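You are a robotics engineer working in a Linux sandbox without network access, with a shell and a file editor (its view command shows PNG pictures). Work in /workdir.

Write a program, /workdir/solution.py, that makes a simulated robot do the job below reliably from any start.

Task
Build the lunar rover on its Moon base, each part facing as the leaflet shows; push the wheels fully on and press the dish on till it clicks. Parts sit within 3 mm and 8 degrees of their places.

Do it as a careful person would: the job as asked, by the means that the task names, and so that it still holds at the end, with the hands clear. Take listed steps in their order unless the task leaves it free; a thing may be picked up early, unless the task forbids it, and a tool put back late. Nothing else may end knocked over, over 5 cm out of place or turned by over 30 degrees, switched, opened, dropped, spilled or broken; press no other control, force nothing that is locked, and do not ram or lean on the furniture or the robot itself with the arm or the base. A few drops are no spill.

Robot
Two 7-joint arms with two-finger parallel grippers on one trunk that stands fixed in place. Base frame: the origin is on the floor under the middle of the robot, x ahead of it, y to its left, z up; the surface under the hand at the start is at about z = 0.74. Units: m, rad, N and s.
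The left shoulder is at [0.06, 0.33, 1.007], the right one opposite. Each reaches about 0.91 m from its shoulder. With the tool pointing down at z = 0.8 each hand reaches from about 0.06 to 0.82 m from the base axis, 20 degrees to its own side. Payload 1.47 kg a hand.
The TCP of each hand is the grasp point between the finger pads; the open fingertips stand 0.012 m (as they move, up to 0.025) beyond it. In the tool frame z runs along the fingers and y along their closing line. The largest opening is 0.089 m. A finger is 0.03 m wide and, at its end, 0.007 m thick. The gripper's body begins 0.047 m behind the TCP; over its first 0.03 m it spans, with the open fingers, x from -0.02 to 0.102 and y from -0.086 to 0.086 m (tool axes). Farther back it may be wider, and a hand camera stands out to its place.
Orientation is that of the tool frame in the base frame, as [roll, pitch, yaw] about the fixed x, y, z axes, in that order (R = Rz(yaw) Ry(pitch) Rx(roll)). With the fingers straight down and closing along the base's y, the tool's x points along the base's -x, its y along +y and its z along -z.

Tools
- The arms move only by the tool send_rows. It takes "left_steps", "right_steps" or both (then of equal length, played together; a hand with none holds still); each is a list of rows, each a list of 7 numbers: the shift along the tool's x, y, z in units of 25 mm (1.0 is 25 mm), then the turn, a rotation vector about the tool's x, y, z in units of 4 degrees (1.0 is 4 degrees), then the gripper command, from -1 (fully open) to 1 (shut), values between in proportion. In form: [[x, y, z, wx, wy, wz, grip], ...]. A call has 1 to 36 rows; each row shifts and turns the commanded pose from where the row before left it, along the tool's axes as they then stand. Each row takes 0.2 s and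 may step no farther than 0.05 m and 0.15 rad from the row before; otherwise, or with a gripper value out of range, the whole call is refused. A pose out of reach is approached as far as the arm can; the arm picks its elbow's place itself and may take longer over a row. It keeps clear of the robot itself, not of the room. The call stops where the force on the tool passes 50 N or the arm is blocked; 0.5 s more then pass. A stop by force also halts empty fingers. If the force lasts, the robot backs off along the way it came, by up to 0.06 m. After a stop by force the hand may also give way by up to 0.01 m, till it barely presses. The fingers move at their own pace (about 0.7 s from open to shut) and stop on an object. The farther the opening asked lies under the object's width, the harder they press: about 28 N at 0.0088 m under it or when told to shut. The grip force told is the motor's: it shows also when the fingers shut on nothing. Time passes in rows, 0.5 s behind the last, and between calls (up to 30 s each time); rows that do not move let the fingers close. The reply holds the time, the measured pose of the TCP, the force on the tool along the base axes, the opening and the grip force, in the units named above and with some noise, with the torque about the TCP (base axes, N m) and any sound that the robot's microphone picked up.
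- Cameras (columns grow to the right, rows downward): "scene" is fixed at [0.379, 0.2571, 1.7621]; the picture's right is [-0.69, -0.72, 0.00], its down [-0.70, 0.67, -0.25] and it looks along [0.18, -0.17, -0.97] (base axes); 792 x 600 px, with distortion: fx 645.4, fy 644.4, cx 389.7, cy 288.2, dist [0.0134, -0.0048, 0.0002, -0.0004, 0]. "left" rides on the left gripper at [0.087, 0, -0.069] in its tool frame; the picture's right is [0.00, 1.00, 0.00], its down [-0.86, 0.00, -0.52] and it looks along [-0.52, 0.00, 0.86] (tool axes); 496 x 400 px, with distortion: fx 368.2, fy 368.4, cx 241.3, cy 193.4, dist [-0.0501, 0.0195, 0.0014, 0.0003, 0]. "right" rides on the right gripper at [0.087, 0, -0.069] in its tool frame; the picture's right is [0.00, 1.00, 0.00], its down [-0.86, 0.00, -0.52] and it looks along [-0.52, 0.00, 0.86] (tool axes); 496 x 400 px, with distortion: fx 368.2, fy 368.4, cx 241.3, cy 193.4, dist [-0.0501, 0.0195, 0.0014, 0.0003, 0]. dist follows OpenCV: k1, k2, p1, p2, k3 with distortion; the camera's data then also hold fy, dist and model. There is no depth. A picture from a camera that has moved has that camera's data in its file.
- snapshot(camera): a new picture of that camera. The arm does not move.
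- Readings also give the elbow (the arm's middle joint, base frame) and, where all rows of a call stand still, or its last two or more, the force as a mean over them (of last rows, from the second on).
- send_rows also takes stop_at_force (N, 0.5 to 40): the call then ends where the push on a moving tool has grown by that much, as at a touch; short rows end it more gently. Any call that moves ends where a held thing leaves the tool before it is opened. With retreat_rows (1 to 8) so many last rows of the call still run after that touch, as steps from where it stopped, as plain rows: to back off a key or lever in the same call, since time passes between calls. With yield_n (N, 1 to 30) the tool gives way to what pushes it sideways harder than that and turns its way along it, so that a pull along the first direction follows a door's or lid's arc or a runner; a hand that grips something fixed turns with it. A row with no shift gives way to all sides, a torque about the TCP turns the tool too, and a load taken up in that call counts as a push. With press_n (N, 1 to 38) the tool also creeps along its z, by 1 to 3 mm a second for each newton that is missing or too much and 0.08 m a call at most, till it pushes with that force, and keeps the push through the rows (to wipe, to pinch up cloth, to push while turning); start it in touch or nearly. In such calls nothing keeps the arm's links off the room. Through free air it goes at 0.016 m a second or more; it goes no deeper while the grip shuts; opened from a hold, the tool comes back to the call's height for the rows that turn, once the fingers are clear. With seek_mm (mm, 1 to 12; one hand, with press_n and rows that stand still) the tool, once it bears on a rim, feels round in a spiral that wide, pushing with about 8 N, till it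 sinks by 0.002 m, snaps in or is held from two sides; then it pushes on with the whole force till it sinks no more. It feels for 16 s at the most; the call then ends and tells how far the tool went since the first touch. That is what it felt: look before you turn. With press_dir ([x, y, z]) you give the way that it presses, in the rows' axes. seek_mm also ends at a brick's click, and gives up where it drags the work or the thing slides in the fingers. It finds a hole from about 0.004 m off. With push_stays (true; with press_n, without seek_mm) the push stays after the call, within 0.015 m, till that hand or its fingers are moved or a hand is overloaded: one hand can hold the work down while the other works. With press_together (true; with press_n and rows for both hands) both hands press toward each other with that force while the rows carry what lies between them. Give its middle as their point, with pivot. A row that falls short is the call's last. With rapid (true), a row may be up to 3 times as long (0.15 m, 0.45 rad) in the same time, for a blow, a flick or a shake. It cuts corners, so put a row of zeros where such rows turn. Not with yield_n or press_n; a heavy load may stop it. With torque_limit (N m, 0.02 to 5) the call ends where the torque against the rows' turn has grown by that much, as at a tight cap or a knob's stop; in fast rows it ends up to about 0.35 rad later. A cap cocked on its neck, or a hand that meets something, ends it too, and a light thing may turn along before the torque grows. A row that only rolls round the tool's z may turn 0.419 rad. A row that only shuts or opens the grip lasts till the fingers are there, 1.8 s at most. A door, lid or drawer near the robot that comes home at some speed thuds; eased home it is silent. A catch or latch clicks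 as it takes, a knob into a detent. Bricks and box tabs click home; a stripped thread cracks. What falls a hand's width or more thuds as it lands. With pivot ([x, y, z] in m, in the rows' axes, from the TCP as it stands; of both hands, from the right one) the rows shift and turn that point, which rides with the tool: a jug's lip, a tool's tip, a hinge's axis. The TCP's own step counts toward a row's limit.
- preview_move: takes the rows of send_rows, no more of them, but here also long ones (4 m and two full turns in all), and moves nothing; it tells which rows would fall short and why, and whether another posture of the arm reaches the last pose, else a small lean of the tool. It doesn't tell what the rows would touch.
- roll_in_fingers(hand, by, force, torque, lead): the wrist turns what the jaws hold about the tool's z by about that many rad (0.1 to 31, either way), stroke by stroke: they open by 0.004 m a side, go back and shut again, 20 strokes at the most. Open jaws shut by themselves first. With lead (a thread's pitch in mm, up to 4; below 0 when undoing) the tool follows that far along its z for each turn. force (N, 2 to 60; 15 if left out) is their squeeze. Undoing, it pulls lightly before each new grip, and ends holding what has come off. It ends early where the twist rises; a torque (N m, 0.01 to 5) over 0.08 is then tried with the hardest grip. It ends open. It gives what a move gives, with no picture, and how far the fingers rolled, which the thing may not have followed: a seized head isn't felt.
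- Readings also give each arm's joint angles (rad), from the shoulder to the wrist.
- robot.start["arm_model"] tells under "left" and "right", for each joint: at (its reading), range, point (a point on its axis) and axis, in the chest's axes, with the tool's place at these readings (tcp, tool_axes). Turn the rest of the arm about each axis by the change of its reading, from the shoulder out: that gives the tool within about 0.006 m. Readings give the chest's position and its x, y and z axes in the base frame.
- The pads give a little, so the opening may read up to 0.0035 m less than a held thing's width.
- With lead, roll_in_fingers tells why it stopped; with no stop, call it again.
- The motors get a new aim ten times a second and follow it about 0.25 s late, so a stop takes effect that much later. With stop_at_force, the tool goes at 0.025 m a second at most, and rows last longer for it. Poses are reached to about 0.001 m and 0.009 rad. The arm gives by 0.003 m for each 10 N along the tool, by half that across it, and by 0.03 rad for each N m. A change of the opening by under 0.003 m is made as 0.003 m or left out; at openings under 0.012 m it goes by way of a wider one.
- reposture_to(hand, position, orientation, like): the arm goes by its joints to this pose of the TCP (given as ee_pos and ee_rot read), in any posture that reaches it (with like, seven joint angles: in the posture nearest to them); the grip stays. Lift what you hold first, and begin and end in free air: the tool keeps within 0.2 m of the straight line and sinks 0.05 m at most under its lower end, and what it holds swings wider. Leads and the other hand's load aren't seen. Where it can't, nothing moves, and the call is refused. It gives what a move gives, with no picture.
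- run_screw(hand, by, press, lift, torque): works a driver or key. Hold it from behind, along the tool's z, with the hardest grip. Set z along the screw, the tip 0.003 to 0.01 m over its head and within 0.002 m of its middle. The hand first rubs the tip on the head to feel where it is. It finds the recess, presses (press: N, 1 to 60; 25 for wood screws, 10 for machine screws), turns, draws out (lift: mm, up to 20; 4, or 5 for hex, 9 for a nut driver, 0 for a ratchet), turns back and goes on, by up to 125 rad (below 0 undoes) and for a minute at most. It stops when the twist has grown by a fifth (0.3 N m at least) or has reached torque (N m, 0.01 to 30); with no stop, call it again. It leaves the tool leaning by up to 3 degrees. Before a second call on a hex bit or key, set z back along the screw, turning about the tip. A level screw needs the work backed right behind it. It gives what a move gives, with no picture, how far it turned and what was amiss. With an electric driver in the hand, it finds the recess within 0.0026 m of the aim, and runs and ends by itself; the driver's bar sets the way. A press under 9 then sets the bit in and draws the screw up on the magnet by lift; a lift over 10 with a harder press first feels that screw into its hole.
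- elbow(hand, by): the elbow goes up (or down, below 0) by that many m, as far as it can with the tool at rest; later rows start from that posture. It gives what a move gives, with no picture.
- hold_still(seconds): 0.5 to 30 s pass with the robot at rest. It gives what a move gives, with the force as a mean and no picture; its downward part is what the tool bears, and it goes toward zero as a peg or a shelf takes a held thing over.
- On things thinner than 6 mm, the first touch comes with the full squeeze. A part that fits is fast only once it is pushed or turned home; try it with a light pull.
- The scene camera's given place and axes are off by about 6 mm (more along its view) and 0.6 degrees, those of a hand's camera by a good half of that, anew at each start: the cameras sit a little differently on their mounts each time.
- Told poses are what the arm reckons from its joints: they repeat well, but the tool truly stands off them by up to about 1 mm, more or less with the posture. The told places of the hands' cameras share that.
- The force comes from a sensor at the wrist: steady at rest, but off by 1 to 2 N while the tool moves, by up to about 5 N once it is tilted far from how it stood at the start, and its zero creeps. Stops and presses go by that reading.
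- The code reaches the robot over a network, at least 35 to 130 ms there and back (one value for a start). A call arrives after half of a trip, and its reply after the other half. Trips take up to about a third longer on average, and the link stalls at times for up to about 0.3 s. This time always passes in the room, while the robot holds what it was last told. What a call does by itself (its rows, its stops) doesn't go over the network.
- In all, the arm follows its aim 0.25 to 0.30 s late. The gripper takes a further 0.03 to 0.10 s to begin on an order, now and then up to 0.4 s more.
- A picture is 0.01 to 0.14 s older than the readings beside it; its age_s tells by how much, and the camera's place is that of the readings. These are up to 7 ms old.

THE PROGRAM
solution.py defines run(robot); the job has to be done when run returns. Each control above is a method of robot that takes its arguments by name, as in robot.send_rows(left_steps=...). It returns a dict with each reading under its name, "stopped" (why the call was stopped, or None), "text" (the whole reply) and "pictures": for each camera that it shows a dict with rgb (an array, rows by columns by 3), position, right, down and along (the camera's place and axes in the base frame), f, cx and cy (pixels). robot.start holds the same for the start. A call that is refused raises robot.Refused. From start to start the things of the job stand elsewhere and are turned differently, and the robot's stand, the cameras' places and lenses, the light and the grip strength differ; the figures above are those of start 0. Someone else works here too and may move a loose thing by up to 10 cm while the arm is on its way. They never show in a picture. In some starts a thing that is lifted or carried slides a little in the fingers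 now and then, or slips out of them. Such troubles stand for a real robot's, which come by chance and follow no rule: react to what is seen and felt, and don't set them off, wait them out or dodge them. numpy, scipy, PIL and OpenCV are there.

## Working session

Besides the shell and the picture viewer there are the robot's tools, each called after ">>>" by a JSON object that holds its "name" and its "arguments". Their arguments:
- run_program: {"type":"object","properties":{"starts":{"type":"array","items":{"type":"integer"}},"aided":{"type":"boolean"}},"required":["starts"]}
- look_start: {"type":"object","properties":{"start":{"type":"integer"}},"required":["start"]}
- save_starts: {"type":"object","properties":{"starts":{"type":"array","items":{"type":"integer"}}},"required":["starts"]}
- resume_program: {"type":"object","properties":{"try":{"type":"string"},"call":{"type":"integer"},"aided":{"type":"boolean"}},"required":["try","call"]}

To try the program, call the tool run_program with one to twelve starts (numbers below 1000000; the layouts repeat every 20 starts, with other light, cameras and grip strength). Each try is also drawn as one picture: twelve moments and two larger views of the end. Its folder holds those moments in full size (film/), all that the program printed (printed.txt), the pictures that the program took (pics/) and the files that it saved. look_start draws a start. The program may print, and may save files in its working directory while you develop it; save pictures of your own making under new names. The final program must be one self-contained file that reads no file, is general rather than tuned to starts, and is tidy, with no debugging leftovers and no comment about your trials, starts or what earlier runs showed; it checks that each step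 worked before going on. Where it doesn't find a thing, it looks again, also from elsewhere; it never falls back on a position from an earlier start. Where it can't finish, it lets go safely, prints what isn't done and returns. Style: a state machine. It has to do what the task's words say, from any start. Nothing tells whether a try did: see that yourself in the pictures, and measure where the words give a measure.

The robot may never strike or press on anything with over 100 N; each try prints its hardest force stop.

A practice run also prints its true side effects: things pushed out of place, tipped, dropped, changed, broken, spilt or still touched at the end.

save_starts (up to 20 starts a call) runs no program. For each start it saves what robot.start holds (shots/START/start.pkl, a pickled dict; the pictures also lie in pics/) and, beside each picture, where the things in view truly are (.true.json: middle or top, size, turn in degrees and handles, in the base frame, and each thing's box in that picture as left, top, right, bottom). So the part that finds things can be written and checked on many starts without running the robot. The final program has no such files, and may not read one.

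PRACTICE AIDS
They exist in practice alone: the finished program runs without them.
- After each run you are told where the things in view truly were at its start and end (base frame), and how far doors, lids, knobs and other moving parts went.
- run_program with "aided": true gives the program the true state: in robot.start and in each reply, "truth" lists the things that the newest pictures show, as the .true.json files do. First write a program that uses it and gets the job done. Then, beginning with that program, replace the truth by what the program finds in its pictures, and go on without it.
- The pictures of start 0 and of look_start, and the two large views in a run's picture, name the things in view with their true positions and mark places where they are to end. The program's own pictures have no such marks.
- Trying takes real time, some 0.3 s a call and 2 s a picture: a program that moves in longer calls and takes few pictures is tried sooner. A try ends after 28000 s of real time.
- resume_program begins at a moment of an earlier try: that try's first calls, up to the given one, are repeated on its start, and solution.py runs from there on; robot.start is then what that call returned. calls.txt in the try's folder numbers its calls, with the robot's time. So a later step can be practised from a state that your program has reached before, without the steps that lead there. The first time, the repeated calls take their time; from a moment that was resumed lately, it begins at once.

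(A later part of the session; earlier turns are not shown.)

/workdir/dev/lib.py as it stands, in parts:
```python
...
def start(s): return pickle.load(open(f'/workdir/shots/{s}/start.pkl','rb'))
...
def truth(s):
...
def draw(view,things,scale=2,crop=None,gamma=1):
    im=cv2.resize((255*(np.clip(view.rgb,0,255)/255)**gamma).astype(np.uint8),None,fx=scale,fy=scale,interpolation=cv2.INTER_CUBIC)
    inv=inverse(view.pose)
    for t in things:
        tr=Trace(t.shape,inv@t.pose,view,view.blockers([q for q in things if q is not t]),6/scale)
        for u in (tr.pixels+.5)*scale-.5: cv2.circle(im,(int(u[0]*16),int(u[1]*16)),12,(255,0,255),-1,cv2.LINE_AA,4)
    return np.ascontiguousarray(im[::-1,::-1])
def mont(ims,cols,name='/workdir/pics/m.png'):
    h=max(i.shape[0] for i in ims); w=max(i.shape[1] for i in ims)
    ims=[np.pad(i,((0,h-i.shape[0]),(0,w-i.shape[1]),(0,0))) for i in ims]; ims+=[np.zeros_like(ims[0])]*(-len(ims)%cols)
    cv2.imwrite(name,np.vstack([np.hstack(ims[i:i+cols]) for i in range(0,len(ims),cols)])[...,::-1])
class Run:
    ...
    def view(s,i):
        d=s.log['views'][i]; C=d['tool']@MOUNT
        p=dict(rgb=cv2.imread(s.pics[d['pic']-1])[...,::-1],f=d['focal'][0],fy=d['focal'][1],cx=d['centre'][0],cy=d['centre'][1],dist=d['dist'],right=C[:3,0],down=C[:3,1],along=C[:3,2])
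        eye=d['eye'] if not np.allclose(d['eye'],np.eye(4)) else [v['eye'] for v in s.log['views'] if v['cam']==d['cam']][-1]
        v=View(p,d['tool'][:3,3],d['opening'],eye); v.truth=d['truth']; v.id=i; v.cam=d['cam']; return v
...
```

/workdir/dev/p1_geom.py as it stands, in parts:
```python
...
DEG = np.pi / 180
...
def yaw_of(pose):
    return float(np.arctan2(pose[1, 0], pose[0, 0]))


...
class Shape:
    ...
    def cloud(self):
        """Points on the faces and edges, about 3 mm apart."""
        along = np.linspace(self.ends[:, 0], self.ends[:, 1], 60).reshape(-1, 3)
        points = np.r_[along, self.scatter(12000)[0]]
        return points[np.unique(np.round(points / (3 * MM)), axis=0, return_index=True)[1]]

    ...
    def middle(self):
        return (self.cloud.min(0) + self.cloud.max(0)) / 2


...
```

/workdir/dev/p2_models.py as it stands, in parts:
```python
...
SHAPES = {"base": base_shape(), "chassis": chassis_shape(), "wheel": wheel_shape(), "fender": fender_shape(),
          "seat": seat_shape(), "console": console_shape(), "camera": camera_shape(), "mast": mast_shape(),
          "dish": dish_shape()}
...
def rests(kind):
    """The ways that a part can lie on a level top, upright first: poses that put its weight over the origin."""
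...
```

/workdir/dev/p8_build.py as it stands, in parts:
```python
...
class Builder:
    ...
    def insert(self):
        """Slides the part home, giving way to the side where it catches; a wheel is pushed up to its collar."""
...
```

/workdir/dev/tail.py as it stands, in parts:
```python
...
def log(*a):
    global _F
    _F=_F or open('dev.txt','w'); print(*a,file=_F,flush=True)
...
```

```bash
cd /workdir/dev; cat p8_build.py
```

```text
# ---------------------------------------------------------------- the job

STANDING = (4, 4, 0.5, 0.2, 0.2, 5)  # slack of a thing that stands on a known floor: mm and degrees
IN_HAND = (3, 0.3, 3, 0.7, 5, 0.7)  # and of one between the fingers, in the tool's axes
SURVEY = (("left", 0.55, 0.07), ("left", 0.55, 0.36), ("right", 0.55, 0.0), ("right", 0.55, -0.27))
GATE = 2.5 * MM  # how far before its stud, axle or socket a part is lined up
REAR_BOX, DISH_KNOB = np.array([0, 77, 51.6]) * MM, np.array([0, 0, 32.6]) * MM
MAX_SETBACKS = 10


def locate_in(axes, thing, view, slack, others=(), **search):
    """locate with the slack counted about other axes than the thing's own."""
    offset = inverse(axes) @ thing.pose
    axes, support = locate(Shape().add(thing.shape, offset), axes, view, slack, others, **search)
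    return axes @ offset, support


class Builder:
    """The state machine: each state is a method that gives the next one."""

    def __init__(self, robot):
        self.arms = {name: Arm(robot, name) for name in ("left", "right")}
        self.places = leaflet()
        self.base, self.loose, self.spots, self.extent = None, [], [], None
        self.place = None  # the leaflet's step in hand
        self.move = self.target = None  # the move in hand, and where it goes: that step's place or a bare spot
        self.held = None  # the pose of the held part in the tool's axes
        self.calibrated, self.setbacks, self.misses = set(), 0, 0
        self.clicked = False

    def run(self):
        state = self.survey
        while state:
            state = state()

    def setback(self, reason, state):
        print(f"{self.place.kind}: {reason}")
        self.setbacks += 1
        if self.setbacks <= MAX_SETBACKS:
            return state
        return self.finish if self.held is None else self.put_aside

    # ------------------------------------------------------------ what is known

    @property
    def built(self):
        return [place.part for place in self.places if place.part]

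    def things(self, but=None):
        return [thing for thing in [self.base] + self.built + self.loose if thing and thing is not but]

    def room(self, but=None):
        return Room(self.things(but), self.extent)

    def host(self, place):
        """The pose of what a place is on."""
        return next((thing.pose for thing in [self.base] + self.built if thing.kind == place.host), np.eye(4))

    def goal(self, place):
        return self.host(place) @ place.pose

    def way(self, place):
        return self.host(place)[:3, :3] @ place.way

    def error(self, place, pose):
        """How far a part at this pose is short of its place, off to the side of it, and turned from it."""
        middle, goal, way = SHAPES[place.kind].middle, self.goal(place), self.way(place)
        shift = apply(goal, middle) - apply(pose, middle)
        turn = rotvec(inverse(goal) @ pose @ min(symmetries(place.kind), key=lambda s: gap_between(goal, pose @ s)[1]))
        if len(symmetries(place.kind)) > 1:
            turn = np.cross(turn, place.way)
        return shift @ way, np.linalg.norm(np.cross(shift, way)), np.linalg.norm(turn)

    def other(self, arm):
        return next(item for item in self.arms.values() if item is not arm)

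    # ------------------------------------------------------------ getting about

    def load(self, arm):
        return self.move.thing if self.held is not None and arm is self.move.arm else None

    def headroom(self, arm, pose, top):
        """How far a tool pose must rise for the hand and its load to pass over that height."""
        points = hand_corners(pose, arm.opening, arm.opening)
        if self.load(arm):
            points = np.r_[points, apply(pose @ self.held, self.move.thing.shape.cloud)]
        return max(0.0, top + 0.02 - points[:, 2].min())

    def travel(self, arm, goal, back=EZ):
        """Rises, and goes across to a pose that lies back from the goal just enough to clear all things."""
        start, top = arm.aim, TABLE + 0.14
        if self.extent is not None:
            top = self.room(self.load(arm)).top_along(start[:3, 3], goal[:3, 3], 0.13)
        return arm.glide(shifted(start, EZ * self.headroom(arm, start, top)),
                         shifted(goal, back / back[2] * self.headroom(arm, goal, top)))

    def make_way(self, arm):
        """Parks the other arm."""
        other = self.other(arm)
        if gap_between(other.aim, other.parking)[0] > 0.02:
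            self.travel(other, other.parking)

    def tool_for(self, back):
        """The tool's pose for the held part to stand that far short of where it goes."""
        goal = shifted(self.goal(self.target), -self.way(self.target) * back)
        planned = self.move.end @ self.move.grip.pose
        return min(goal @ symmetries(self.target.kind) @ inverse(self.held),
                   key=lambda tool: gap_between(tool, planned)[1])

    # ------------------------------------------------------------ measuring

    def measure_rover(self, view, others=()):
        """Fits the chassis with the parts on its studs, and carries the base and all that is built along."""
        chassis = self.built[0]
        level = planar(*chassis.pose[:2, 3], TABLE + self.places[0].pose[2, 3], yaw_of(chassis.pose))
        body, others = Shape().add(chassis.shape, np.eye(4)), list(others)
        for place in self.places[1:]:
            if place.done and place.kind in ("fender", "seat", "console", "camera"):
                body.add(place.part.shape, place.pose @ SAG.get(place.kind, np.eye(4)))
            elif place.part:
                others.append(place.part)
        pose, support = locate(body, level, view, (4, 4, 0.4, 0.2, 0.2, 3), others, turns=(-2, 0, 2))
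        if support > 0.35:
            change = pose @ inverse(chassis.pose)
            for thing in [self.base] + self.built:
                thing.pose = change @ thing.pose
        return support > 0.35

    def measure_held(self, view):
        """Follows the held part if it has slid; tells whether it is seen between the fingers."""
        thing, pads = self.move.thing, view.tool @ frame(EZ * (finger_reach(view.opening) - 8 * MM))
        thing.pose = view.tool @ self.held
        if view.opening < EMPTY:
            return False
        pose, support = locate_in(pads, thing, view, IN_HAND, reach=45, turns=range(-36, 37, 4), axis=pads[:3, 1])
        moved = np.linalg.norm(view.project(apply(pose, thing.shape.cloud)) - view.project(thing.cloud), axis=1)
        if support > 0.35 and moved.mean() > 2:
            thing.pose, self.held = pose, inverse(view.tool) @ pose
        return support > 0.35

    def measure_host(self, view):
        """Finds what the held part goes on, in the same picture as the part."""
        thing = self.move.thing
        if self.target.host == "base":
            view = self.other(self.move.arm).look()
            seen, support = locate(thing.shape, thing.pose, view, (4, 4, 0.1, 0.1, 0.1, 1), reach=8)
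            pose, backing = locate(self.base.shape, self.base.pose, view, STANDING, [Thing(thing.kind, seen)])
            if min(support, backing) > 0.3:
                self.base.pose = thing.pose @ inverse(seen) @ pose
            return min(support, backing) > 0.3
        if self.target.host and not self.measure_rover(view, [thing]):
            return False
        if self.target.host == "mast":
            mast = self.built[-1]
            mast.pose = locate(mast.shape, mast.pose, view, (0.4, 0.4, 0.3, 1.5, 1.5, 1), [thing], reach=6)[0]
        return True

    def judge(self, place, pose, support):
        """Takes note of how a part was seen to sit in its place."""
        short, aside, turn = self.error(place, pose)
        place.done = support > 0.3 and np.hypot(short, aside) < 2.5 * MM and turn < 7.5 * DEG
        if support <= 0.3:
            place.part = None
        else:
            place.part.pose = self.goal(place) if place.done and place.host != "base" else pose

    # ------------------------------------------------------------ planning

    def site(self, arm, place, options, but):
        watch = self.base.middle if place.host else None
        return Site(arm, place.kind, [self.goal(place)], self.room(but), RELEASE, options, watch)

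    def plan(self, place, things):
        """The cheapest move of one of these things to a place, or None."""
        move, options = None, grips(place.kind)
        for arm in self.arms.values():
            target = self.site(arm, place, options, place.part)
            for thing in things:
                source = Site(arm, thing.kind, [thing.pose], self.room(thing), SPREAD, options)
                move = best_move(arm, thing, source, target, move.cost if move else np.inf) or move
        return move

    def asides(self, kind, rest):
        """Places on the bare table where a part could lie that way."""
        reach = np.linalg.norm(apply(rest, SHAPES[kind].cloud)[:, :2], axis=1).max()
        room, spots = self.room(self.move.thing if self.held is not None else None), []
        for spot in self.spots:
            if (all(np.linalg.norm(spot - other) > 0.07 for other in spots) and len(spots) < 4
                    and np.linalg.norm(room.cloud[:, :2] - spot[:2], axis=1).min() > reach + 0.02):
                spots.append(spot)
        yaws = (0, 90) if kind == "wheel" else range(0, 360, 90)
        return [Place(kind, None, planar(*spot, yaw * DEG) @ rest, -EZ, 0.015) for spot in spots for yaw in yaws]

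    def plan_relay(self, place, things):
        """A move to a bare spot from where a part can go on to its place, or else one that sets it more upright."""
        best, limit = (None, None), np.inf
        for rest in rests(place.kind):
            for aside in self.asides(place.kind, rest):
                move = self.plan(aside, things)
                if move and move.cost < limit:
                    onward = self.plan(place, [Thing(place.kind, aside.pose)])
                    righted = rest[2, 2] - move.thing.pose[2, 2]
                    cost = move.cost + (onward.cost if onward else 200 - 50 * righted if righted > 0.3 else np.inf)
                    if cost < limit:
                        best, limit = (move, aside), cost
            if limit < 100:
                break
        return best

    def replan(self, targets):
        """Picks the place that the part goes to most easily as it is now held; tells whether there is any."""
        grip, limit = Grip(inverse(self.held), self.move.grip.width, 0), MAX_COST
        for target in targets:
            cost, end = self.site(self.move.arm, target, [grip], self.move.thing).best(0, limit)
            if end is not None:
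                limit, self.target, self.move.grip, self.move.end = cost, target, grip, end
        return limit < MAX_COST

    # ------------------------------------------------------------ states

    def survey(self):
        """Looks over the whole table and lists what lies there."""
        views = {name: [] for name in self.arms}
        for name, x, y in SURVEY:
            arm = self.arms[name]
            if self.extent is not None:
                self.make_way(arm)
            arm.grip = -1.0
            self.travel(arm, arm.viewpoint((x, y, TABLE), 0.42, 25 * DEG, 20 * DEG))
            views[name].append(arm.look())
        for name, arm in self.arms.items():
            if name not in self.calibrated:
                eye = calibrate(views[name])
                if eye is not None:
                    arm.eye = eye
                    self.calibrated.add(name)
            for view in views[name]:
                view.eye = arm.eye
        found = find_things(views["left"] + views["right"], self.built)
        self.base = next((thing for thing in found if thing.kind == "base"), self.base)
        self.loose = [thing for thing in found if thing.kind != "base"]
        self.spots = bare_spots(views["left"] + views["right"])
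        if self.extent is None:
            self.extent = np.concatenate([thing.cloud for thing in found])
        return self.choose

    def choose(self):
        """Takes the leaflet's next step and plans which arm brings which part."""
        self.place = next((place for place in self.places if not place.done), None)
        if self.setbacks > MAX_SETBACKS:
            return self.finish
        if self.place is None:
            return self.inspect if self.clicked else self.press
        alike = [place for place in self.places if place.kind == self.place.kind and not place.done]
        things = [thing for thing in self.loose if thing.kind == self.place.kind]
        askew = [place for place in alike if place.part]
        if askew:
            alike, things = askew[:1], [askew[0].part]
        if not things:
            return self.setback("not found", self.survey)
        plans = [(self.plan(place, things), place) for place in alike]
        self.move, self.place = max(plans, key=lambda plan: plan[0].cost if plan[0] else -1)
        self.target, self.misses = self.place, 0
        if not self.move:
            self.move, self.target = self.plan_relay(self.place, things)
        return self.approach if self.move else self.setback("no way to bring it", self.survey)

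    def approach(self):
        """Goes over the part and looks whether it stands as thought."""
        arm, thing, grip = self.move.arm, self.move.thing, self.move.grip
        self.make_way(arm)
        tool = self.move.start @ grip.pose
        arm.grip = -1.0
        if not self.travel(arm, tool, -tool[:3, 2]):
            return self.setback("the hand didn't get there", self.survey)
        pose, support = locate_in(frame(thing.middle), thing, arm.look(), STANDING, self.things(thing),
                                  turns=(-8, -4, 0, 4, 8))
        if support < 0.35:
            self.place.part = None
            return self.setback("not where it was", self.survey)
        self.move.start, thing.pose = pose @ inverse(thing.pose) @ self.move.start, pose
        return self.grasp

    def grasp(self):
        """Comes down round the part, grips it, and sees how it sits in the fingers."""
        arm, thing, grip = self.move.arm, self.move.thing, self.move.grip
        tool = self.move.start @ grip.pose
        above = shifted(tool, -tool[:3, 2] * (arm.aim[2, 3] - tool[2, 3]) / -tool[2, 2])
        arm.set_grip(grip.opening(SPREAD))
        arm.glide(above, above, above)
        if not arm.glide(tool, pace=0.005, stop_at_force=4):
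            arm.glide(above)
            return self.setback("the fingers met something", self.survey)
        arm.settle(tool)
        arm.spread(0)
        view = arm.look()
        thing.pose = shifted(self.move.start, view.tool[:3, 1] * (view.tool[:3, 1] @ (view.tool - tool)[:3, 3]))
        pose, support = locate_in(frame(thing.middle), thing, view, (3, 3, 0.1, 0.1, 0.1, 3), reach=8)
        if support < 0.3 or not -3.5 * MM < view.opening - grip.width < 2 * MM:
            arm.spread(grip.opening(SPREAD))
            arm.glide(above)
            return self.setback("the grip failed", self.survey)
        thing.pose, self.held = pose, inverse(view.tool) @ pose
        if thing in self.loose:
            self.loose.remove(thing)
            return self.carry
        self.place.part = None
        short, aside, _ = self.error(self.place, pose)
        return self.insert if short < self.place.depth and aside < 3 * MM else self.carry

    def carry(self):
        """Takes the part to above where it goes; for the chassis, which hides its socket, the other hand watches."""
        arm = self.move.arm
        if not self.travel(arm, self.tool_for(self.target.depth + GATE)):
            return self.setback("the way was cut short", self.put_aside)
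        if self.target.host == "base":
            watcher = self.other(arm)
            self.travel(watcher, watcher.viewpoint(self.base.middle, 0.40, 30 * DEG, 45 * DEG))
        return self.align

    def align(self):
        """Looks and corrects until the part stands right before where it goes."""
        arm = self.move.arm
        for _ in range(5):
            view = arm.look()
            if not self.measure_held(view):
                return self.setback("not seen in the fingers", self.put_aside)
            if not self.measure_host(view):
                return self.setback("its place isn't where it was", self.put_aside)
            shift, turn = gap_between(inverse(self.held), self.move.grip.pose)
            if shift > 5 * MM or turn > 5 * DEG:
                return self.setback("slid in the fingers", self.carry if self.replan([self.target]) else self.put_aside)
            gate = self.tool_for(self.target.depth + GATE)
            near = gap_between(gate, arm.tool)[0] < 2 * MM
            if not near:
                arm.glide(shifted(gate, EZ * max(0.0, arm.aim[2, 3] - gate[2, 3])))
            if not arm.glide(gate, pace=0.004, stop_at_force=3):
                return self.setback("met something on the way down", self.carry)
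            if near or not self.target.host:
                break
        arm.settle(gate)
        return self.insert if self.target.host else self.set_down

    def insert(self):
        """Slides the part home, giving way to the side where it catches; a wheel is pushed up to its collar."""
        arm, way, home, zero = self.move.arm, self.way(self.target), self.tool_for(0), self.move.arm.force
        seated, beyond = (2.5, 3.5 * MM) if self.target.kind == "wheel" else (1.2, -0.6 * MM)
        arm.glide(self.tool_for(0.5 * MM), pace=0.001, stop_at_force=2.5)
        nearest, stalls = np.inf, 0
        while stalls < 7 and arm.opening > EMPTY:
            short, force = way @ (home - arm.tool)[:3, 3], arm.force - zero
            push = -way @ force
            if short < -beyond or (short < 1.8 * MM and push > seated):
                return self.release
            nearest, stalls = (short, 0) if short < nearest - 0.7 * MM else (nearest, stalls + 1)
            ahead = 0 if push > 3.5 else 2 * MM if push < 1 and 4 * MM < short < self.target.depth - 4 * MM else 0.8 * MM
            aside = force + push * way
            arm.send([shifted(arm.aim, way * ahead + aside * 0.5 * MM / max(1.0, np.linalg.norm(aside)))])
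        arm.glide(shifted(arm.aim, -way * (self.target.depth + GATE - way @ (home - arm.tool)[:3, 3])), pace=0.003)
        self.misses += 1
        return self.setback("didn't go on", self.align if self.misses < 4 else self.put_aside)

    def let_go(self):
        arm = self.move.arm
        self.move.thing.pose, self.held = arm.tool @ self.held, None
        arm.spread(min(arm.opening + 2 * RELEASE + MM, OPEN))
        arm.glide(arm.aim @ frame(-EZ * 0.05), pace=0.01)
        arm.spread(OPEN)
        return arm.look()

    def release(self):
        """Lets go, backs off and looks whether the part sits in its place."""
        thing, place = self.move.thing, self.place
        view = self.let_go()
        if place.host != "base":
            self.measure_rover(view, [thing])
        fit = locate(thing.shape, self.goal(place), view, (2, 2, 2, 3, 3, 3), self.things(), reach=20)
        place.part = thing
        self.judge(place, *fit)
        if not place.done:
            return self.setback("doesn't sit right", self.choose if place.part else self.survey)
        self.setbacks = 0
        return self.choose

    def put_aside(self):
        """Finds a bare spot for a part that can't go on as it is held."""
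        arm, kind = self.move.arm, self.move.thing.kind
        if arm.opening < EMPTY:
            self.held = None
            return self.survey
        self.make_way(arm)
        if any(self.replan(self.asides(kind, rest)) for rest in rests(kind)):
            self.travel(arm, self.tool_for(self.target.depth + GATE))
        return self.set_down

    def set_down(self):
        """Lowers the part until it touches, lets go and looks how it lies."""
        arm, thing = self.move.arm, self.move.thing
        drop = apply(arm.tool @ self.held, thing.shape.cloud)[:, 2].min() - TABLE
        arm.glide(shifted(arm.aim, -EZ * (drop + 5 * MM)), pace=0.002, stop_at_force=2)
        view = self.let_go()
        thing.pose, support = locate_in(frame(thing.middle), thing, view, (4, 4, 1, 2, 2, 5), self.things())
        self.loose.append(thing)
        return self.choose if support > 0.5 and self.misses == 0 else self.survey

    def press(self):
        """One hand keeps the rover's rear down while the other presses the dish until it clicks."""
        self.place, arms = self.places[-1], list(self.arms.values())
        points = [apply(self.built[0].pose, REAR_BOX), apply(self.built[-1].pose, DISH_KNOB)]
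        _, tools, (holder, presser) = min(((*best_pair(pair, points, self.room()), pair) for pair in (arms, arms[::-1])),
                                          key=lambda option: option[0])
        if tools is None:
            return self.setback("can't be reached with both hands", self.finish)
        tools = [inverse(self.built[0].pose) @ tool for tool in tools]
        self.make_way(holder)
        for arm, tool in zip((holder, presser), tools):
            arm.set_grip(0)
            self.travel(arm, self.built[0].pose @ tool)
            self.measure_rover(arm.look())
            arm.touch(self.built[0].pose @ tool)
        for force in (8, 14, 20, 26, 32, 38):
            clicks = presser.clicks
            presser.send([presser.aim] * 6, press_n=force, press_dir=(-presser.tool[2, :3]).tolist())
            if presser.clicks > clicks:
                self.clicked = True
                break
        for arm in (presser, holder):
            arm.glide(shifted(arm.tool, EZ * 0.03), pace=0.004)
        return self.choose if self.clicked else self.setback("didn't click", self.choose)

    def inspect(self):
        return self.finish

    def finish(self):
        """Takes the hands clear and tells what is left undone."""
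        for arm in self.arms.values():
            self.travel(arm, arm.parking)
        undone = [place.kind for place in self.places if not place.done] + ["the dish's click"] * (not self.clicked)
        print("Not done: " + ", ".join(undone) if undone else "The rover is built.")


def run(robot):
    Builder(robot).run()
```

```bash
cd /workdir/dev; cat tail.py stub.py lib.py show.py x4.py t_plan.py t_press.py
```

```text
# ---- dev: logging and checkpoints
import pickle,time,os,sys
np.set_printoptions(suppress=True,linewidth=220)
LOG={'views':[],'fits':[],'states':[]}; CK={}; _F=None
def log(*a):
    global _F
    _F=_F or open('dev.txt','w'); print(*a,file=_F,flush=True)
def tw(T): t=twist_of(T); return '%s %s'%((t[:3]*1e3).round(1),(t[3:]/DEG).round(1))
class Spy:
    def __init__(s,r): s.r=r; s.start=r.start; s.Refused=r.Refused; s.n=0; s.pic=0; s.last=r.start
    def __getattr__(s,k):
        f=getattr(s.r,k)
        def g(**a):
            s.n+=1; r=f(**a); s.last=r
            if k=='snapshot': s.pic+=1
            if k=='hold_still' and r.get('heard'): log('   heard',r['heard'])
            if k=='send_rows':
                h='left' if 'left_steps' in a else 'right'; o={x:y for x,y in a.items() if 'steps' not in x}
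                extra={x:y for x,y in r.items() if not x.startswith(('left','right','chest')) and x not in('text','clock','pictures','truth') and not x.startswith('stop')}
                if r['stopped'] or extra or VERBOSE or 'press_n' in o or sys._getframe(3).f_code.co_name in('insert','touch'): log('   #%d t%.0f'%(s.n,r['clock']),h[0],len(a[h+'_steps']),{x:y for x,y in o.items() if x!='press_dir'} or '',r[h+'_ee_pos'],'F',r[h+'_wrist_force'],'o',r[h+'_opening'],(r['stopped'] or '').replace('the force on the tool changed by as much as was asked','force').split(';')[0][:120],extra or '')
            return r
        return g
VERBOSE=False
_look=Arm.look
def look(s):
    v=_look(s); v.truth=s.robot.last.get('truth') or []; v.id=len(LOG['views'])
    if isinstance(v.truth,dict): v.truth=v.truth.get('things',[])
    LOG['views'].append(dict(cam=s.name,pic=s.robot.pic,tool=v.tool,opening=v.opening,eye=s.eye,truth=v.truth,focal=v.focal,centre=v.centre,dist=v.dist,clock=s.reply['clock'],joints=s.read('joint angles')))
    return v
Arm.look=look
_locate=locate
def locate(shape,pose,view,slack,others=(),**k):
    p,q=_locate(shape,pose,view,slack,others,**k)
    who=sys._getframe(1).f_code.co_name
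    if who=='locate_in': who=sys._getframe(2).f_code.co_name
    if who not in QUIET:
        log('   v%d %s sup %.2f moved'%(view.id,who,q),tw(inverse(pose)@p))
        LOG['fits'].append(dict(view=view.id,who=who,shape={k:v for k,v in shape.__dict__.items() if k!='cloud'},pose=p,prior=pose,support=q,others=[(t.kind,t.pose) for t in others]))
    return p,q
QUIET=()
_send=Arm.send
def send(s,poses,**o):
    ok=_send(s,poses,**o)
    if not ok and not s.reply['stopped'] and not o: log('   SHORT',s.name,tw(inverse(poses[-1])@s.tool),s.read('joint angles'),s.reply['text'][-300:])
    return ok
Arm.send=send
def dump(b):
    rs=[(a,a.robot,a.reply) for a in b.arms.values()]
    for a,_,r in rs: a.robot=None; a.reply={k:v for k,v in r.items() if k!='pictures'}
    def enc(o,memo):
        if id(o) in memo: return ('ref',id(o))
        if type(o).__name__ in('Builder','Arm','Thing','Place','Move','Grip'):
            memo[id(o)]=1; return ('obj',id(o),type(o).__name__,{k:enc(v,memo) for k,v in o.__dict__.items()})
        if isinstance(o,list): return ('list',[enc(v,memo) for v in o])
        if isinstance(o,dict): return ('dict',{k:enc(v,memo) for k,v in o.items()})
        return ('val',o)
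    d=pickle.dumps(enc(b,{}))
    for a,r,p in rs: a.robot=r; a.reply=p
    return d
def load(d,robot):
    memo={}
    def dec(e):
        if e[0]=='ref': return memo[e[1]]
        if e[0]=='obj':
            o=memo[e[1]]=object.__new__(globals()[e[2]]); o.__dict__.update({k:dec(v) for k,v in e[3].items()}); return o
        if e[0]=='list': return [dec(v) for v in e[1]]
        if e[0]=='dict': return {k:dec(v) for k,v in e[1].items()}
        return e[1]
    old=dec(pickle.loads(d)); b=Builder(robot); b.__dict__.update(old.__dict__)
    for a in b.arms.values(): a.robot=robot
    return b
RESUME=None; STOP=None; HOOK=None
def run(robot):
    spy=Spy(robot); t0=time.time()
    if RESUME:
        name,d=pickle.load(open('/workdir/runs/%s/ck.pkl'%RESUME[0],'rb'))[RESUME[1]]
        b=load(d,spy); state=getattr(b,name); spy.n=RESUME[1]
    else: b=Builder(spy); state=b.survey
    try:
        if HOOK: state=HOOK(b,state)
        while state:
            n=state.__name__; CK[spy.n]=(n,dump(b))
            if STOP and STOP(b,n): break
            m=b.move; extra=''
            if n=='approach': extra='%s %s cost %.1f w%.0f lean %.0f/%.0f roll %.0f/%.0f'%(m.arm.name,(m.thing.pose[:3,3]*1e3).round(),m.cost,m.grip.width*1e3,*[np.linalg.norm(swing_of(p@m.grip.pose))/DEG for p in(m.start,m.end)],*[m.arm.posture(p@m.grip.pose)[1]/DEG for p in(m.start,m.end)])
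            if n=='release' and b.place: extra='off '+tw(inverse(b.tool_for(0)@b.held)@m.arm.tool@b.held)
            log('#%d t%.0f r%.0f'%(spy.n,spy.last.get('clock',0) or 0,time.time()-t0),n.upper(),b.place.kind if b.place else '',extra)
            state=state()
    finally:
        pickle.dump(LOG,open('log.pkl','wb')); pickle.dump(CK,open('ck.pkl','wb'))
        print('real %.0f s, calls %d, pics %d'%(time.time()-t0,spy.n,spy.pic))

_sb=Builder.setback
def setback(b,reason,state):
    log('!! SETBACK',reason); return _sb(b,reason,state)
Builder.setback=setback
_judge=Builder.judge
def judge(b,place,pose,support):
    e=b.error(place,pose); _judge(b,place,pose,support); log('   judge',place.kind,'short %.1f aside %.1f turn %.1f sup %.2f'%(e[0]*1e3,e[1]*1e3,e[2]/DEG,support),place.done)
Builder.judge=judge
# ---- dev: truth instead of detection
TRUTH={}
def _from_truth(o):
    k=[k for k in ('base','chassis','wheel','fender','seat','console','camera','mast','dish') if k in o['name']]
    if not k: return None
    k=k[0]; c=o['centre']; z=o['foot_top_z'][0]
    if k=='wheel': return Thing(k,planar(c[0],c[1],z+.0267,-90*DEG))
    off={'chassis':(0,7.5,0),'fender':(-12.8,0,0),'camera':(0,3.6,0)}.get(k,(0,0,0))
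    return Thing(k,planar(c[0],c[1],z,o.get('yaw',0)*DEG)@frame(np.array(off)*MM))
def find_things(views,built):
    out=[]
    for v in views[::-1]:
        for o in v.truth:
            t=_from_truth(o)
            if t and not any(q.kind==t.kind and np.linalg.norm(q.middle-t.middle)<.012 for q in out+built): out.append(t)
    return out

def bare_spots(views): return [np.array([x,y,TABLE]) for x,y in ((.62,-.1),(.62,.12),(.42,-.1),(.42,.14),(.7,0))]
import pickle,json,glob,sys,os,time
_here=os.path.dirname(os.path.abspath(__file__))
for _f in sorted(glob.glob(_here+'/p[0-9]_*.py')): exec(compile(open(_f).read(),_f,'exec'))
np.set_printoptions(suppress=True,linewidth=200)
def start(s): return pickle.load(open(f'/workdir/shots/{s}/start.pkl','rb'))
def from_truth(o):
    k=[k for k in ('base','chassis','wheel','fender','seat','console','camera','mast','dish') if k in o['name']]
    if not k: return None
    k=k[0]; c=o['centre']; z=o['foot_top_z'][0]
    if k=='wheel': return Thing(k,planar(c[0],c[1],z+.0267,o['yaw']*DEG))
    off={'chassis':(0,7.5,0),'fender':(-12.8,0,0),'camera':(0,3.6,0)}.get(k,(0,0,0))
    return Thing(k,planar(c[0],c[1],z,o.get('yaw',0)*DEG)@frame(np.array(off)*MM))
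def truth(s):
    seen={}
    for f in glob.glob(f'/workdir/shots/{s}/pics/*.true.json'):
        for o in json.load(open(f))['things']: seen[(o['name'],tuple(o['centre']))]=o
    out=[t for t in map(from_truth,seen.values()) if t]
    f=[t for t in out if t.kind=='fender']; fy=np.median([yaw_of(t.pose) for t in f])
    for t in out:
        if t.kind=='wheel': t.pose=planar(*t.pose[:3,3],fy)
    return out
def draw(view,things,scale=2,crop=None,gamma=1):
    im=cv2.resize((255*(np.clip(view.rgb,0,255)/255)**gamma).astype(np.uint8),None,fx=scale,fy=scale,interpolation=cv2.INTER_CUBIC)
    inv=inverse(view.pose)
    for t in things:
        tr=Trace(t.shape,inv@t.pose,view,view.blockers([q for q in things if q is not t]),6/scale)
        for u in (tr.pixels+.5)*scale-.5: cv2.circle(im,(int(u[0]*16),int(u[1]*16)),12,(255,0,255),-1,cv2.LINE_AA,4)
    return np.ascontiguousarray(im[::-1,::-1])
def mont(ims,cols,name='/workdir/pics/m.png'):
    h=max(i.shape[0] for i in ims); w=max(i.shape[1] for i in ims)
    ims=[np.pad(i,((0,h-i.shape[0]),(0,w-i.shape[1]),(0,0))) for i in ims]; ims+=[np.zeros_like(ims[0])]*(-len(ims)%cols)
    cv2.imwrite(name,np.vstack([np.hstack(ims[i:i+cols]) for i in range(0,len(ims),cols)])[...,::-1])
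class Run:
    def __init__(s,name):
        s.dir=sorted(glob.glob(f'/workdir/runs/{name}*'))[0]; s.log=pickle.load(open(s.dir+'/log.pkl','rb'))
        s.pics=[f for f in sorted(glob.glob(s.dir+'/pics/*.png'),key=lambda f:int(os.path.basename(f).split('_')[0])) if not os.path.basename(f).startswith('000')]
        s.pics=s.pics[len(s.pics)-max(v['pic'] for v in s.log['views']):]
    def view(s,i):
        d=s.log['views'][i]; C=d['tool']@MOUNT
        p=dict(rgb=cv2.imread(s.pics[d['pic']-1])[...,::-1],f=d['focal'][0],fy=d['focal'][1],cx=d['centre'][0],cy=d['centre'][1],dist=d['dist'],right=C[:3,0],down=C[:3,1],along=C[:3,2])
        eye=d['eye'] if not np.allclose(d['eye'],np.eye(4)) else [v['eye'] for v in s.log['views'] if v['cam']==d['cam']][-1]
        v=View(p,d['tool'][:3,3],d['opening'],eye); v.truth=d['truth']; v.id=i; v.cam=d['cam']; return v
    def fits(s,i):
        out=[]
        for f in s.log['fits']:
            if f['view']==i:
                sh=Shape(); sh.__dict__.update(f['shape']); out.append(type('F',(),dict(f,shape=sh,others=[Thing(*o) for o in f['others']]))())
        return out
from lib import *
r=Run(sys.argv[1]); ids=eval(sys.argv[2]); cols=int(sys.argv[3]); sc=float(sys.argv[4]); ims=[]
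for i in ids:
    v=r.view(i); im=draw(v,r.fits(i) if len(sys.argv)<6 else [],sc,gamma=.8)
    cv2.putText(im,'v%d '%i+' '.join('%.2f'%f.support for f in r.fits(i)),(5,im.shape[0]-8),0,.6,(255,255,0),2); ims.append(im)
mont(ims,cols)
QUIET=('approach','grasp')
def host(b,place):
    return next((t.pose for t in b.things() if t.kind==place.host),np.eye(4))
Builder.host=host
_mh=Builder.measure_host
def measure_host(b,view):
    if b.target.host!='mast': return _mh(b,view)
    m=next(t for t in b.loose if t.kind=='mast')
    m.pose,q=locate(m.shape,m.pose,view,STANDING,[b.move.thing]); return q>.3
Builder.measure_host=measure_host
Builder.measure_rover=lambda b,v,o=():True
def step(b,arms,d):
    r=b.arms['left'].robot.send_rows(**{a.name+'_steps':[[*(a.tool[:3,:3].T@np.array(x)/.025).tolist(),0,0,0,1]] for a,x in zip(arms,d)})
    for a in b.arms.values(): a.reply=r
    return r
def press(b):
    a=b.move.arm; pt=apply(b.built[-1].pose,DISH_KNOB); t=touches(a,pt,b.room())[0][1]
    a.set_grip(0); assert b.travel(a,t); a.touch(t); seq=[]
    for k in range(40):
        f=a.force; r=step(b,[a],[-EZ*.7*MM+f*(1,1,0)*.08*MM]); seq.append('%.1f@%.1f%s'%(a.force[2],a.tool[2,3]*1e3-800,r.get('heard','')))
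        if r.get('heard') or a.force[2]>42: break
    print('SNAP',seq[0],seq[-3:]); log(seq)
    a.aim=a.tool; a.glide(shifted(a.tool,EZ*.03),pace=.004)
    arms=list(b.arms.values()); C=b.built[0].pose
    pts=[apply(C,REAR_BOX),apply(C,np.array([0,-68,51.7])*MM)]
    _,tools,pair=min(((*best_pair(p,pts,b.room()),p) for p in (arms,arms[::-1])),key=lambda o:o[0])
    sep=separation(pair[0].balls(tools[0]),pair[1].balls(tools[1])); log('sep',sep); assert sep>.04
    b.make_way(pair[0])
    for arm,t in zip(pair,tools): arm.set_grip(0); assert b.travel(arm,t); arm.touch(t)
    seq=[]
    for k in range(40):
        r=step(b,pair,[-EZ*.7*MM+x.force*(1,1,0)*.08*MM for x in pair]); seq.append('%.1f+%.1f%s'%(pair[0].force[2],pair[1].force[2],r.get('heard','')))
        if r.get('heard') or r['stopped'] or pair[0].force[2]>42: break
    print('BREAK',seq[-3:]); log(seq)
Builder.press=press
def HOOK(b,state):
    b.places=[b.places[k] for k in (0,14)]; return state
STOP=lambda b,n: b.setbacks>3
from lib import *
class R: pass
for k in HOLDS: t=time.time(); print(k,len(grips(k)),round(time.time()-t,2))
for s in map(int,sys.argv[1:]):
    r=R(); r.start=start(s); arms=[Arm(r,'left'),Arm(r,'right')]
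    things=truth(s); extent=np.concatenate([t.cloud for t in things]); host={'base':[t for t in things if t.kind=='base'][0]}
    loose=[t for t in things if t.kind!='base']; out=[]; t0=time.time()
    for pl in leaflet():
        goal=host[pl.host].pose@pl.pose; best=None
        for th in [t for t in loose if t.kind==pl.kind]:
            room=Room([t for t in things if t is not th],extent)
            for a in arms:
                opts=grips(th.kind)
                m=best_move(a,th,Site(a,th.kind,[th.pose],room,SPREAD,opts),Site(a,th.kind,[goal],room,RELEASE,opts,host['base'].pose[:3,3]),best.cost if best else np.inf)
                best=m or best
        c=[t for t in loose if t.kind==pl.kind]
        if not c: continue
        if best:
            th=best.thing; tl=best.end@best.grip.pose
            out.append('%s:%s%.1f/w%d/l%d'%(pl.kind[:3],best.arm.name[0],best.cost,best.grip.width*1e3,np.linalg.norm(swing_of(tl))/DEG+.5))
        else: th=c[0]; out.append(pl.kind[:3]+':NONE')
        th.pose=goal; loose.remove(th); host[th.kind]=th
    print(s,' '.join(out),round(time.time()-t0,1))
from lib import *
class R: pass
for s in range(20):
    r=R(); r.start=start(s); T=truth(s); b=Builder(r)
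    base=[t for t in T if t.kind=='base']
    if not base: print(s,'no base'); continue
    b.base=base[0]; b.extent=np.concatenate([t.cloud for t in T])
    for p in b.places: p.part=Thing(p.kind,b.goal(p))
    pts=[apply(b.built[0].pose,np.array([0,77,51.6])*MM),apply(b.built[-1].pose,EZ*32.6*MM)]
    t0=time.time(); A=list(b.arms.values())
    res=[(best_pair(a,pts,b.room()),a) for a in (A,A[::-1])]
    (c,tools),a=min(res,key=lambda x:x[0][0])
    print(s,(b.base.pose[:2,3]*1e3).round(),'yaw %.0f'%(yaw_of(b.base.pose)/DEG),'costs',[round(x[0][0],1) for x in res],'holder',a[0].name,'lean',[round(np.linalg.norm(swing_of(t))/DEG) for t in tools],'sep %.0f'%(separation(a[0].balls(tools[0]),a[1].balls(tools[1]))*1e3),'%.1fs'%(time.time()-t0))
```

```bash
cd /workdir/dev; cat > /tmp/a.py <<'E'
import sys; sys.path.insert(0,'/workdir/dev')
from lib import *
ims=[]
for n in ('014_start22','014_start26','014_start30'):
    r=Run(n)
    for i in (1,0,2,3): ims.append(draw(r.view(i),[],1))
mont(ims,4)
r=Run('011')
print(start(0)['arm_model'].keys(), start(0)['arm_model']['left'])
for i,v in enumerate(r.log['views']):
    if i%8==0: print(i,v['cam'],v['joints'])
E
python3 /tmp/a.py
```

```text
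dict_keys(['left', 'right']) {'at': [0.27803, -0.03211, 0.04992, 2.01882, 0.0014, 1.15541, -2.81365], 'range': [[-3.05433, 3.05433], [-2.02458, 2.05949], [-3.05433, 3.05433], [-0.05236, 3.15905], [-3.05433, 3.05433], [-1.65806, 3.10669], [-3.05433, 3.05433]], 'point': [[0.06, 0.33, 0.0], [0.06, 0.33, 0.0], [0.051, 0.3326, 0.2928], [0.1006, 0.3157, 0.2945], [0.4269, 0.2048, 0.2271], [0.4269, 0.2048, 0.2271], [0.4989, 0.1804, 0.13]], 'axis': [[0.0, 0.0, -1.0], [0.2744, 0.9616, 0.0], [0.0309, -0.0088, -0.9995], [0.322, 0.9467, 0.0016], [-0.8662, 0.294, 0.404], [0.3215, 0.9469, 0.0004], [0.0003, -0.0005, 1.0]], 'slides': [False, False, False, False, False, False, False], 'tcp': [0.4988, 0.1805, -0.0198], 'tool_axes': [[-1.0, -0.0006, 0.0003], [-0.0006, 1.0, 0.0005], [-0.0003, 0.0005, -1.0]]}
0 left [ 0.475  0.19   0.038  1.546  0.077  1.578 -2.686]
8 left [ 0.279  0.487  0.356  1.916 -0.239  0.771 -2.965]
16 left [ 0.908  0.871  0.103  1.108 -0.091  1.168 -0.557]
24 right [ 0.278  0.386  0.206  2.079 -0.103  0.677 -0.449]
32 right [-0.599  0.567  0.92   2.11  -0.658  0.782 -2.398]
40 right [ 0.503  0.517  0.36   1.642 -0.199  1.018  1.51 ]
48 right [ 0.045  0.78   0.792  1.381 -0.559  1.213 -1.672]
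56 left [-0.361  0.485  0.668  1.81  -0.351  0.967 -1.122]
64 left [ 0.251  0.464  0.401  1.808 -0.204  0.916  1.744]
72 right [-0.483  0.675  0.524  1.747 -0.435  0.833 -1.433]
80 right [-0.086  0.56   0.688  1.515 -0.288  1.223 -1.649]
```

View /workdir/pics/m.png

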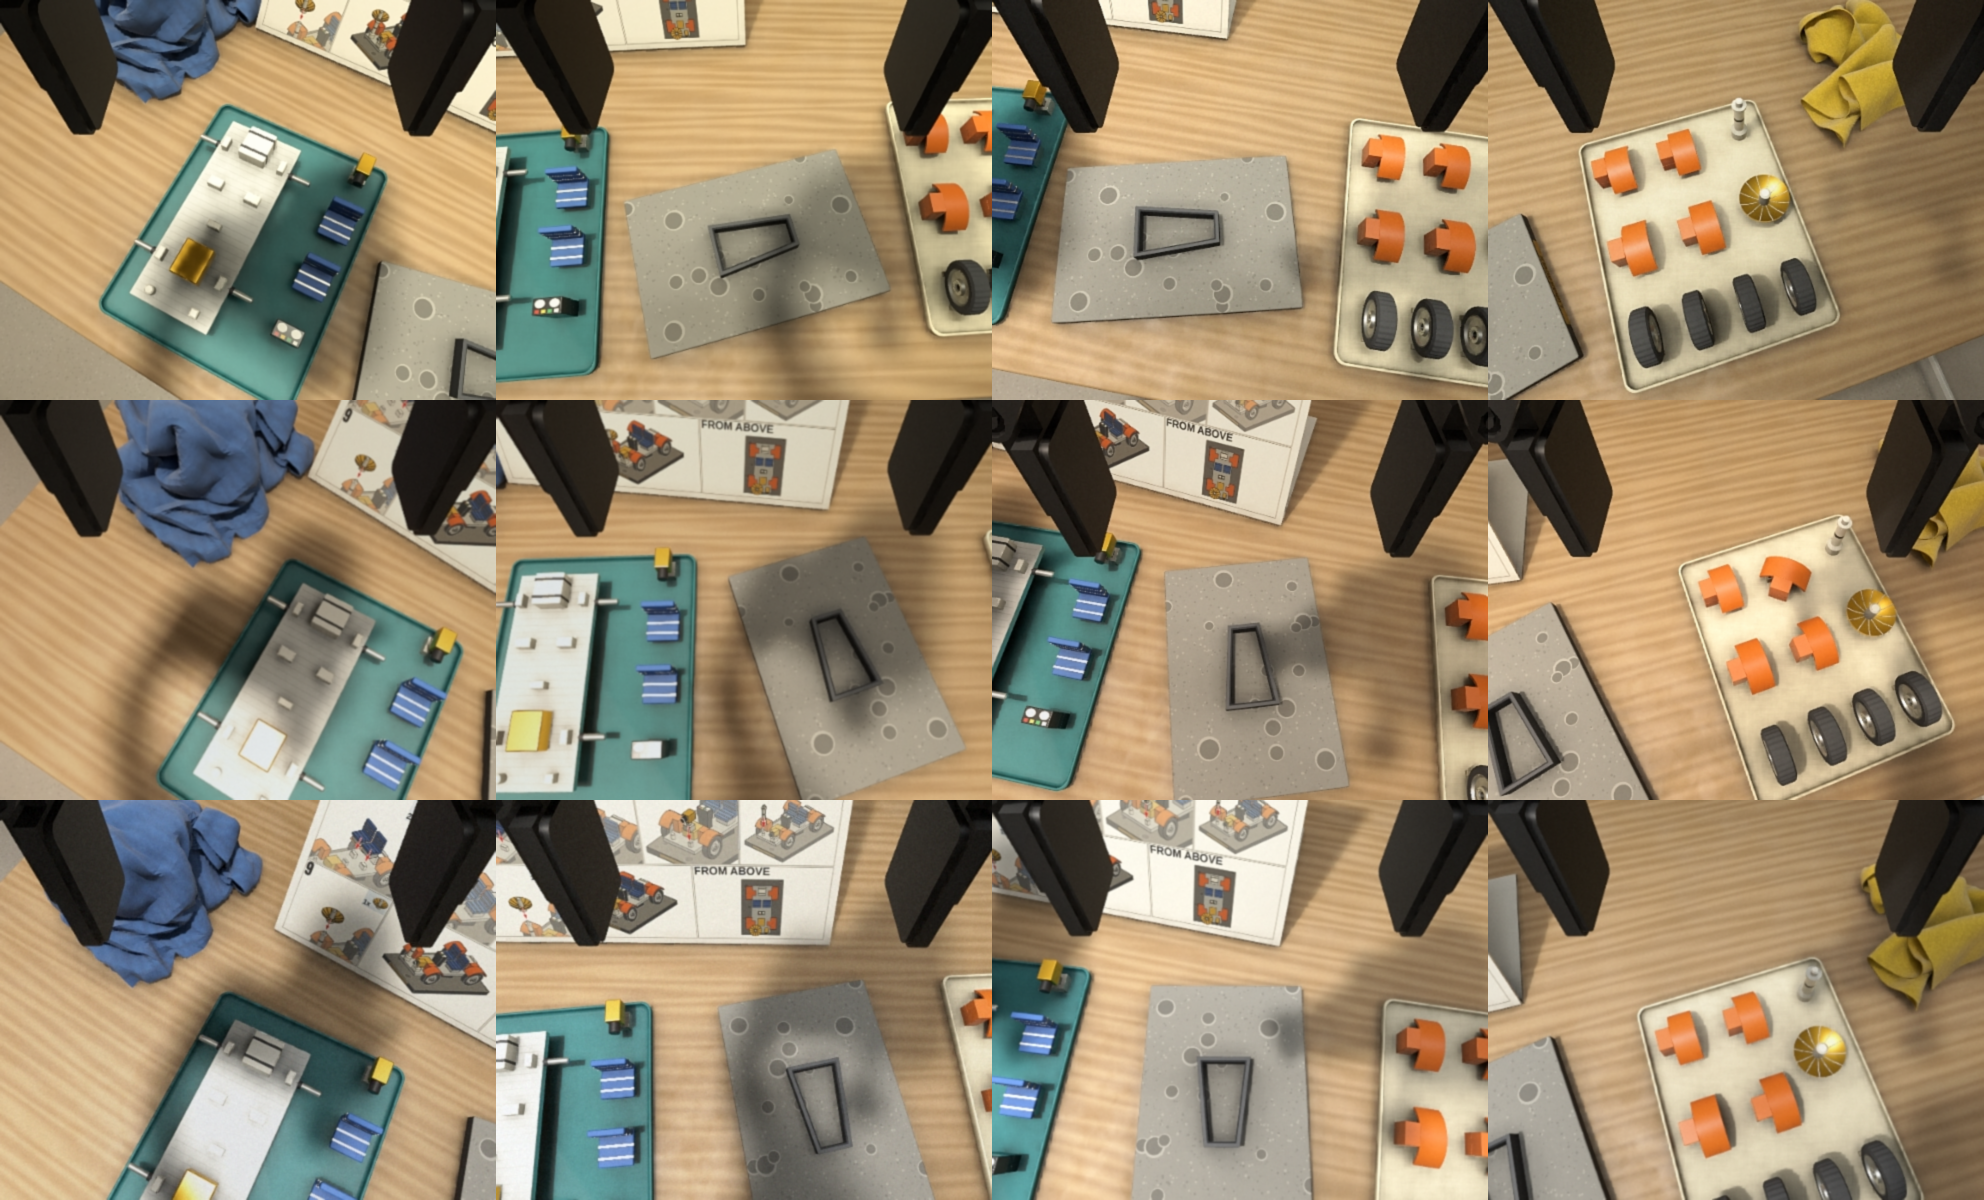

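View /workdir/start0/pics/000_scene.png

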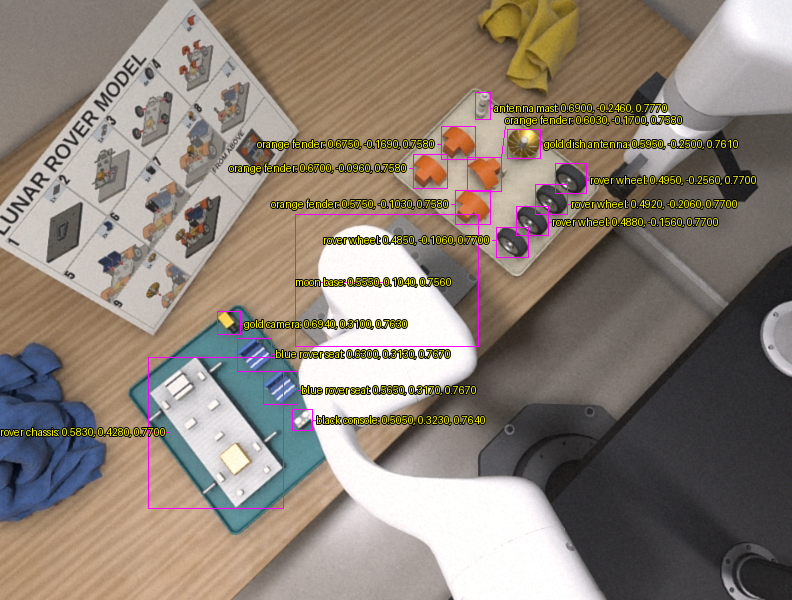

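```bash
cd /workdir/dev; cat > /tmp/a.py <<'E'
import sys; sys.path.insert(0,'/workdir/dev')
from lib import *
from collections import defaultdict
D=defaultdict(list)
for s in range(20):
    T=truth(s)
    for t in T: D[t.kind].append(np.r_[t.cloud.min(0)[:2],t.cloud.max(0)[:2]])
    b=[t for t in T if t.kind=='base']; c=[t for t in T if t.kind=='chassis']; w=[t for t in T if t.kind=='wheel']; m=[t for t in T if t.kind=='mast']
    f=lambda l:(np.mean([t.middle[:2] for t in l],0)*1e3).round() if l else None
    print(s,len(T),'base',f(b),round(yaw_of(b[0].pose)/DEG) if b else None,'chassis',f(c),round(yaw_of(c[0].pose)/DEG) if c else None,'wheels',f(w),'mast',f(m))
for k,v in D.items():
    v=np.array(v); print(k,len(v),(v[:,:2].min(0)*1e3).round(),(v[:,2:].max(0)*1e3).round())
for k in SHAPES: print(k,len(rests(k)),len(SHAPES[k].tris),len(SHAPES[k].ends))
E
python3 /tmp/a.py; nproc; free -g | head -2
```

```text
0 16 base [555. 104.] -176 chassis [583. 428.] -93 wheels [ 490. -181.] mast [ 690. -246.]
1 16 base [587.  32.] -105 chassis [568. 374.] -96 wheels [ 495. -215.] mast [ 690. -293.]
2 16 base [503.  70.] 13 chassis [512. 377.] -88 wheels [ 445. -215.] mast [ 640. -293.]
3 16 base [481. 180.] -96 chassis [429. 481.] -96 wheels [ 345. -115.] mast [ 540. -193.]
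4 16 base [595.  64.] -102 chassis [571. 376.] -90 wheels [ 495. -215.] mast [ 690. -293.]
5 16 base [670. 124.] 79 chassis [614. 425.] -78 wheels [ 545. -188.] mast [ 746. -247.]
6 16 base [482. -15.] 105 chassis [475. 283.] -91 wheels [ 397. -332.] mast [ 595. -402.]
7 16 base [630.  64.] 62 chassis [591. 378.] -86 wheels [ 495. -215.] mast [ 690. -293.]
8 16 base [553.  75.] 113 chassis [573. 396.] -109 wheels [ 495. -215.] mast [ 690. -293.]
9 16 base [637.  10.] -152 chassis [597. 342.] 83 wheels [ 495. -265.] mast [ 690. -343.]
10 16 base [441.   4.] -81 chassis [415. 320.] -87 wheels [ 345. -265.] mast [ 540. -343.]
11 16 base [393.  96.] -114 chassis [414. 399.] -83 wheels [ 345. -165.] mast [ 540. -243.]
12 16 base [505.  21.] 57 chassis [537. 319.] -90 wheels [ 445. -265.] mast [ 640. -343.]
13 16 base [520.  39.] -81 chassis [528. 354.] -94 wheels [ 445. -215.] mast [ 640. -293.]
14 16 base [527. -45.] 107 chassis [545. 254.] -85 wheels [ 442. -324.] mast [ 639. -396.]
15 16 base [525.  37.] -104 chassis [519. 368.] 85 wheels [ 445. -223.] mast [ 631. -319.]
16 16 base [537. -41.] -86 chassis [479. 257.] -92 wheels [ 395. -315.] mast [ 590. -393.]
17 16 base [635.   9.] -64 chassis [559. 320.] -81 wheels [ 492. -272.] mast [ 684. -358.]
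18 16 base [530.  25.] -78 chassis [469. 379.] -87 wheels [ 394. -225.] mast [ 592. -294.]
19 14 base [413.  61.] -110 chassis [418. 360.] -83 wheels [ 345. -215.] mast [ 540. -293.]
base 20 [ 245. -163.] [808. 277.]
chassis 20 [302. 182.] [728. 554.]
wheel 80 [ 318. -416.] [579. -31.]
fender 80 [ 407. -361.] [758. -23.]
seat 39 [387. 123.] [709. 389.]
console 19 [337. 125.] [576. 394.]
camera 20 [516. 131.] [771. 367.]
mast 20 [ 531. -411.] [ 756. -184.]
dish 20 [ 418. -431.] [ 691. -164.]
base 1 56 156
chassis 1 720 568
wheel 2 640 660
fender 9 152 144
seat 8 48 48
console 6 32 72
camera 8 112 84
mast 3 320 332
dish 4 592 516
2
               total        used        free      shared  buff/cache   available
Mem:               3           0           3           0           0           3
```

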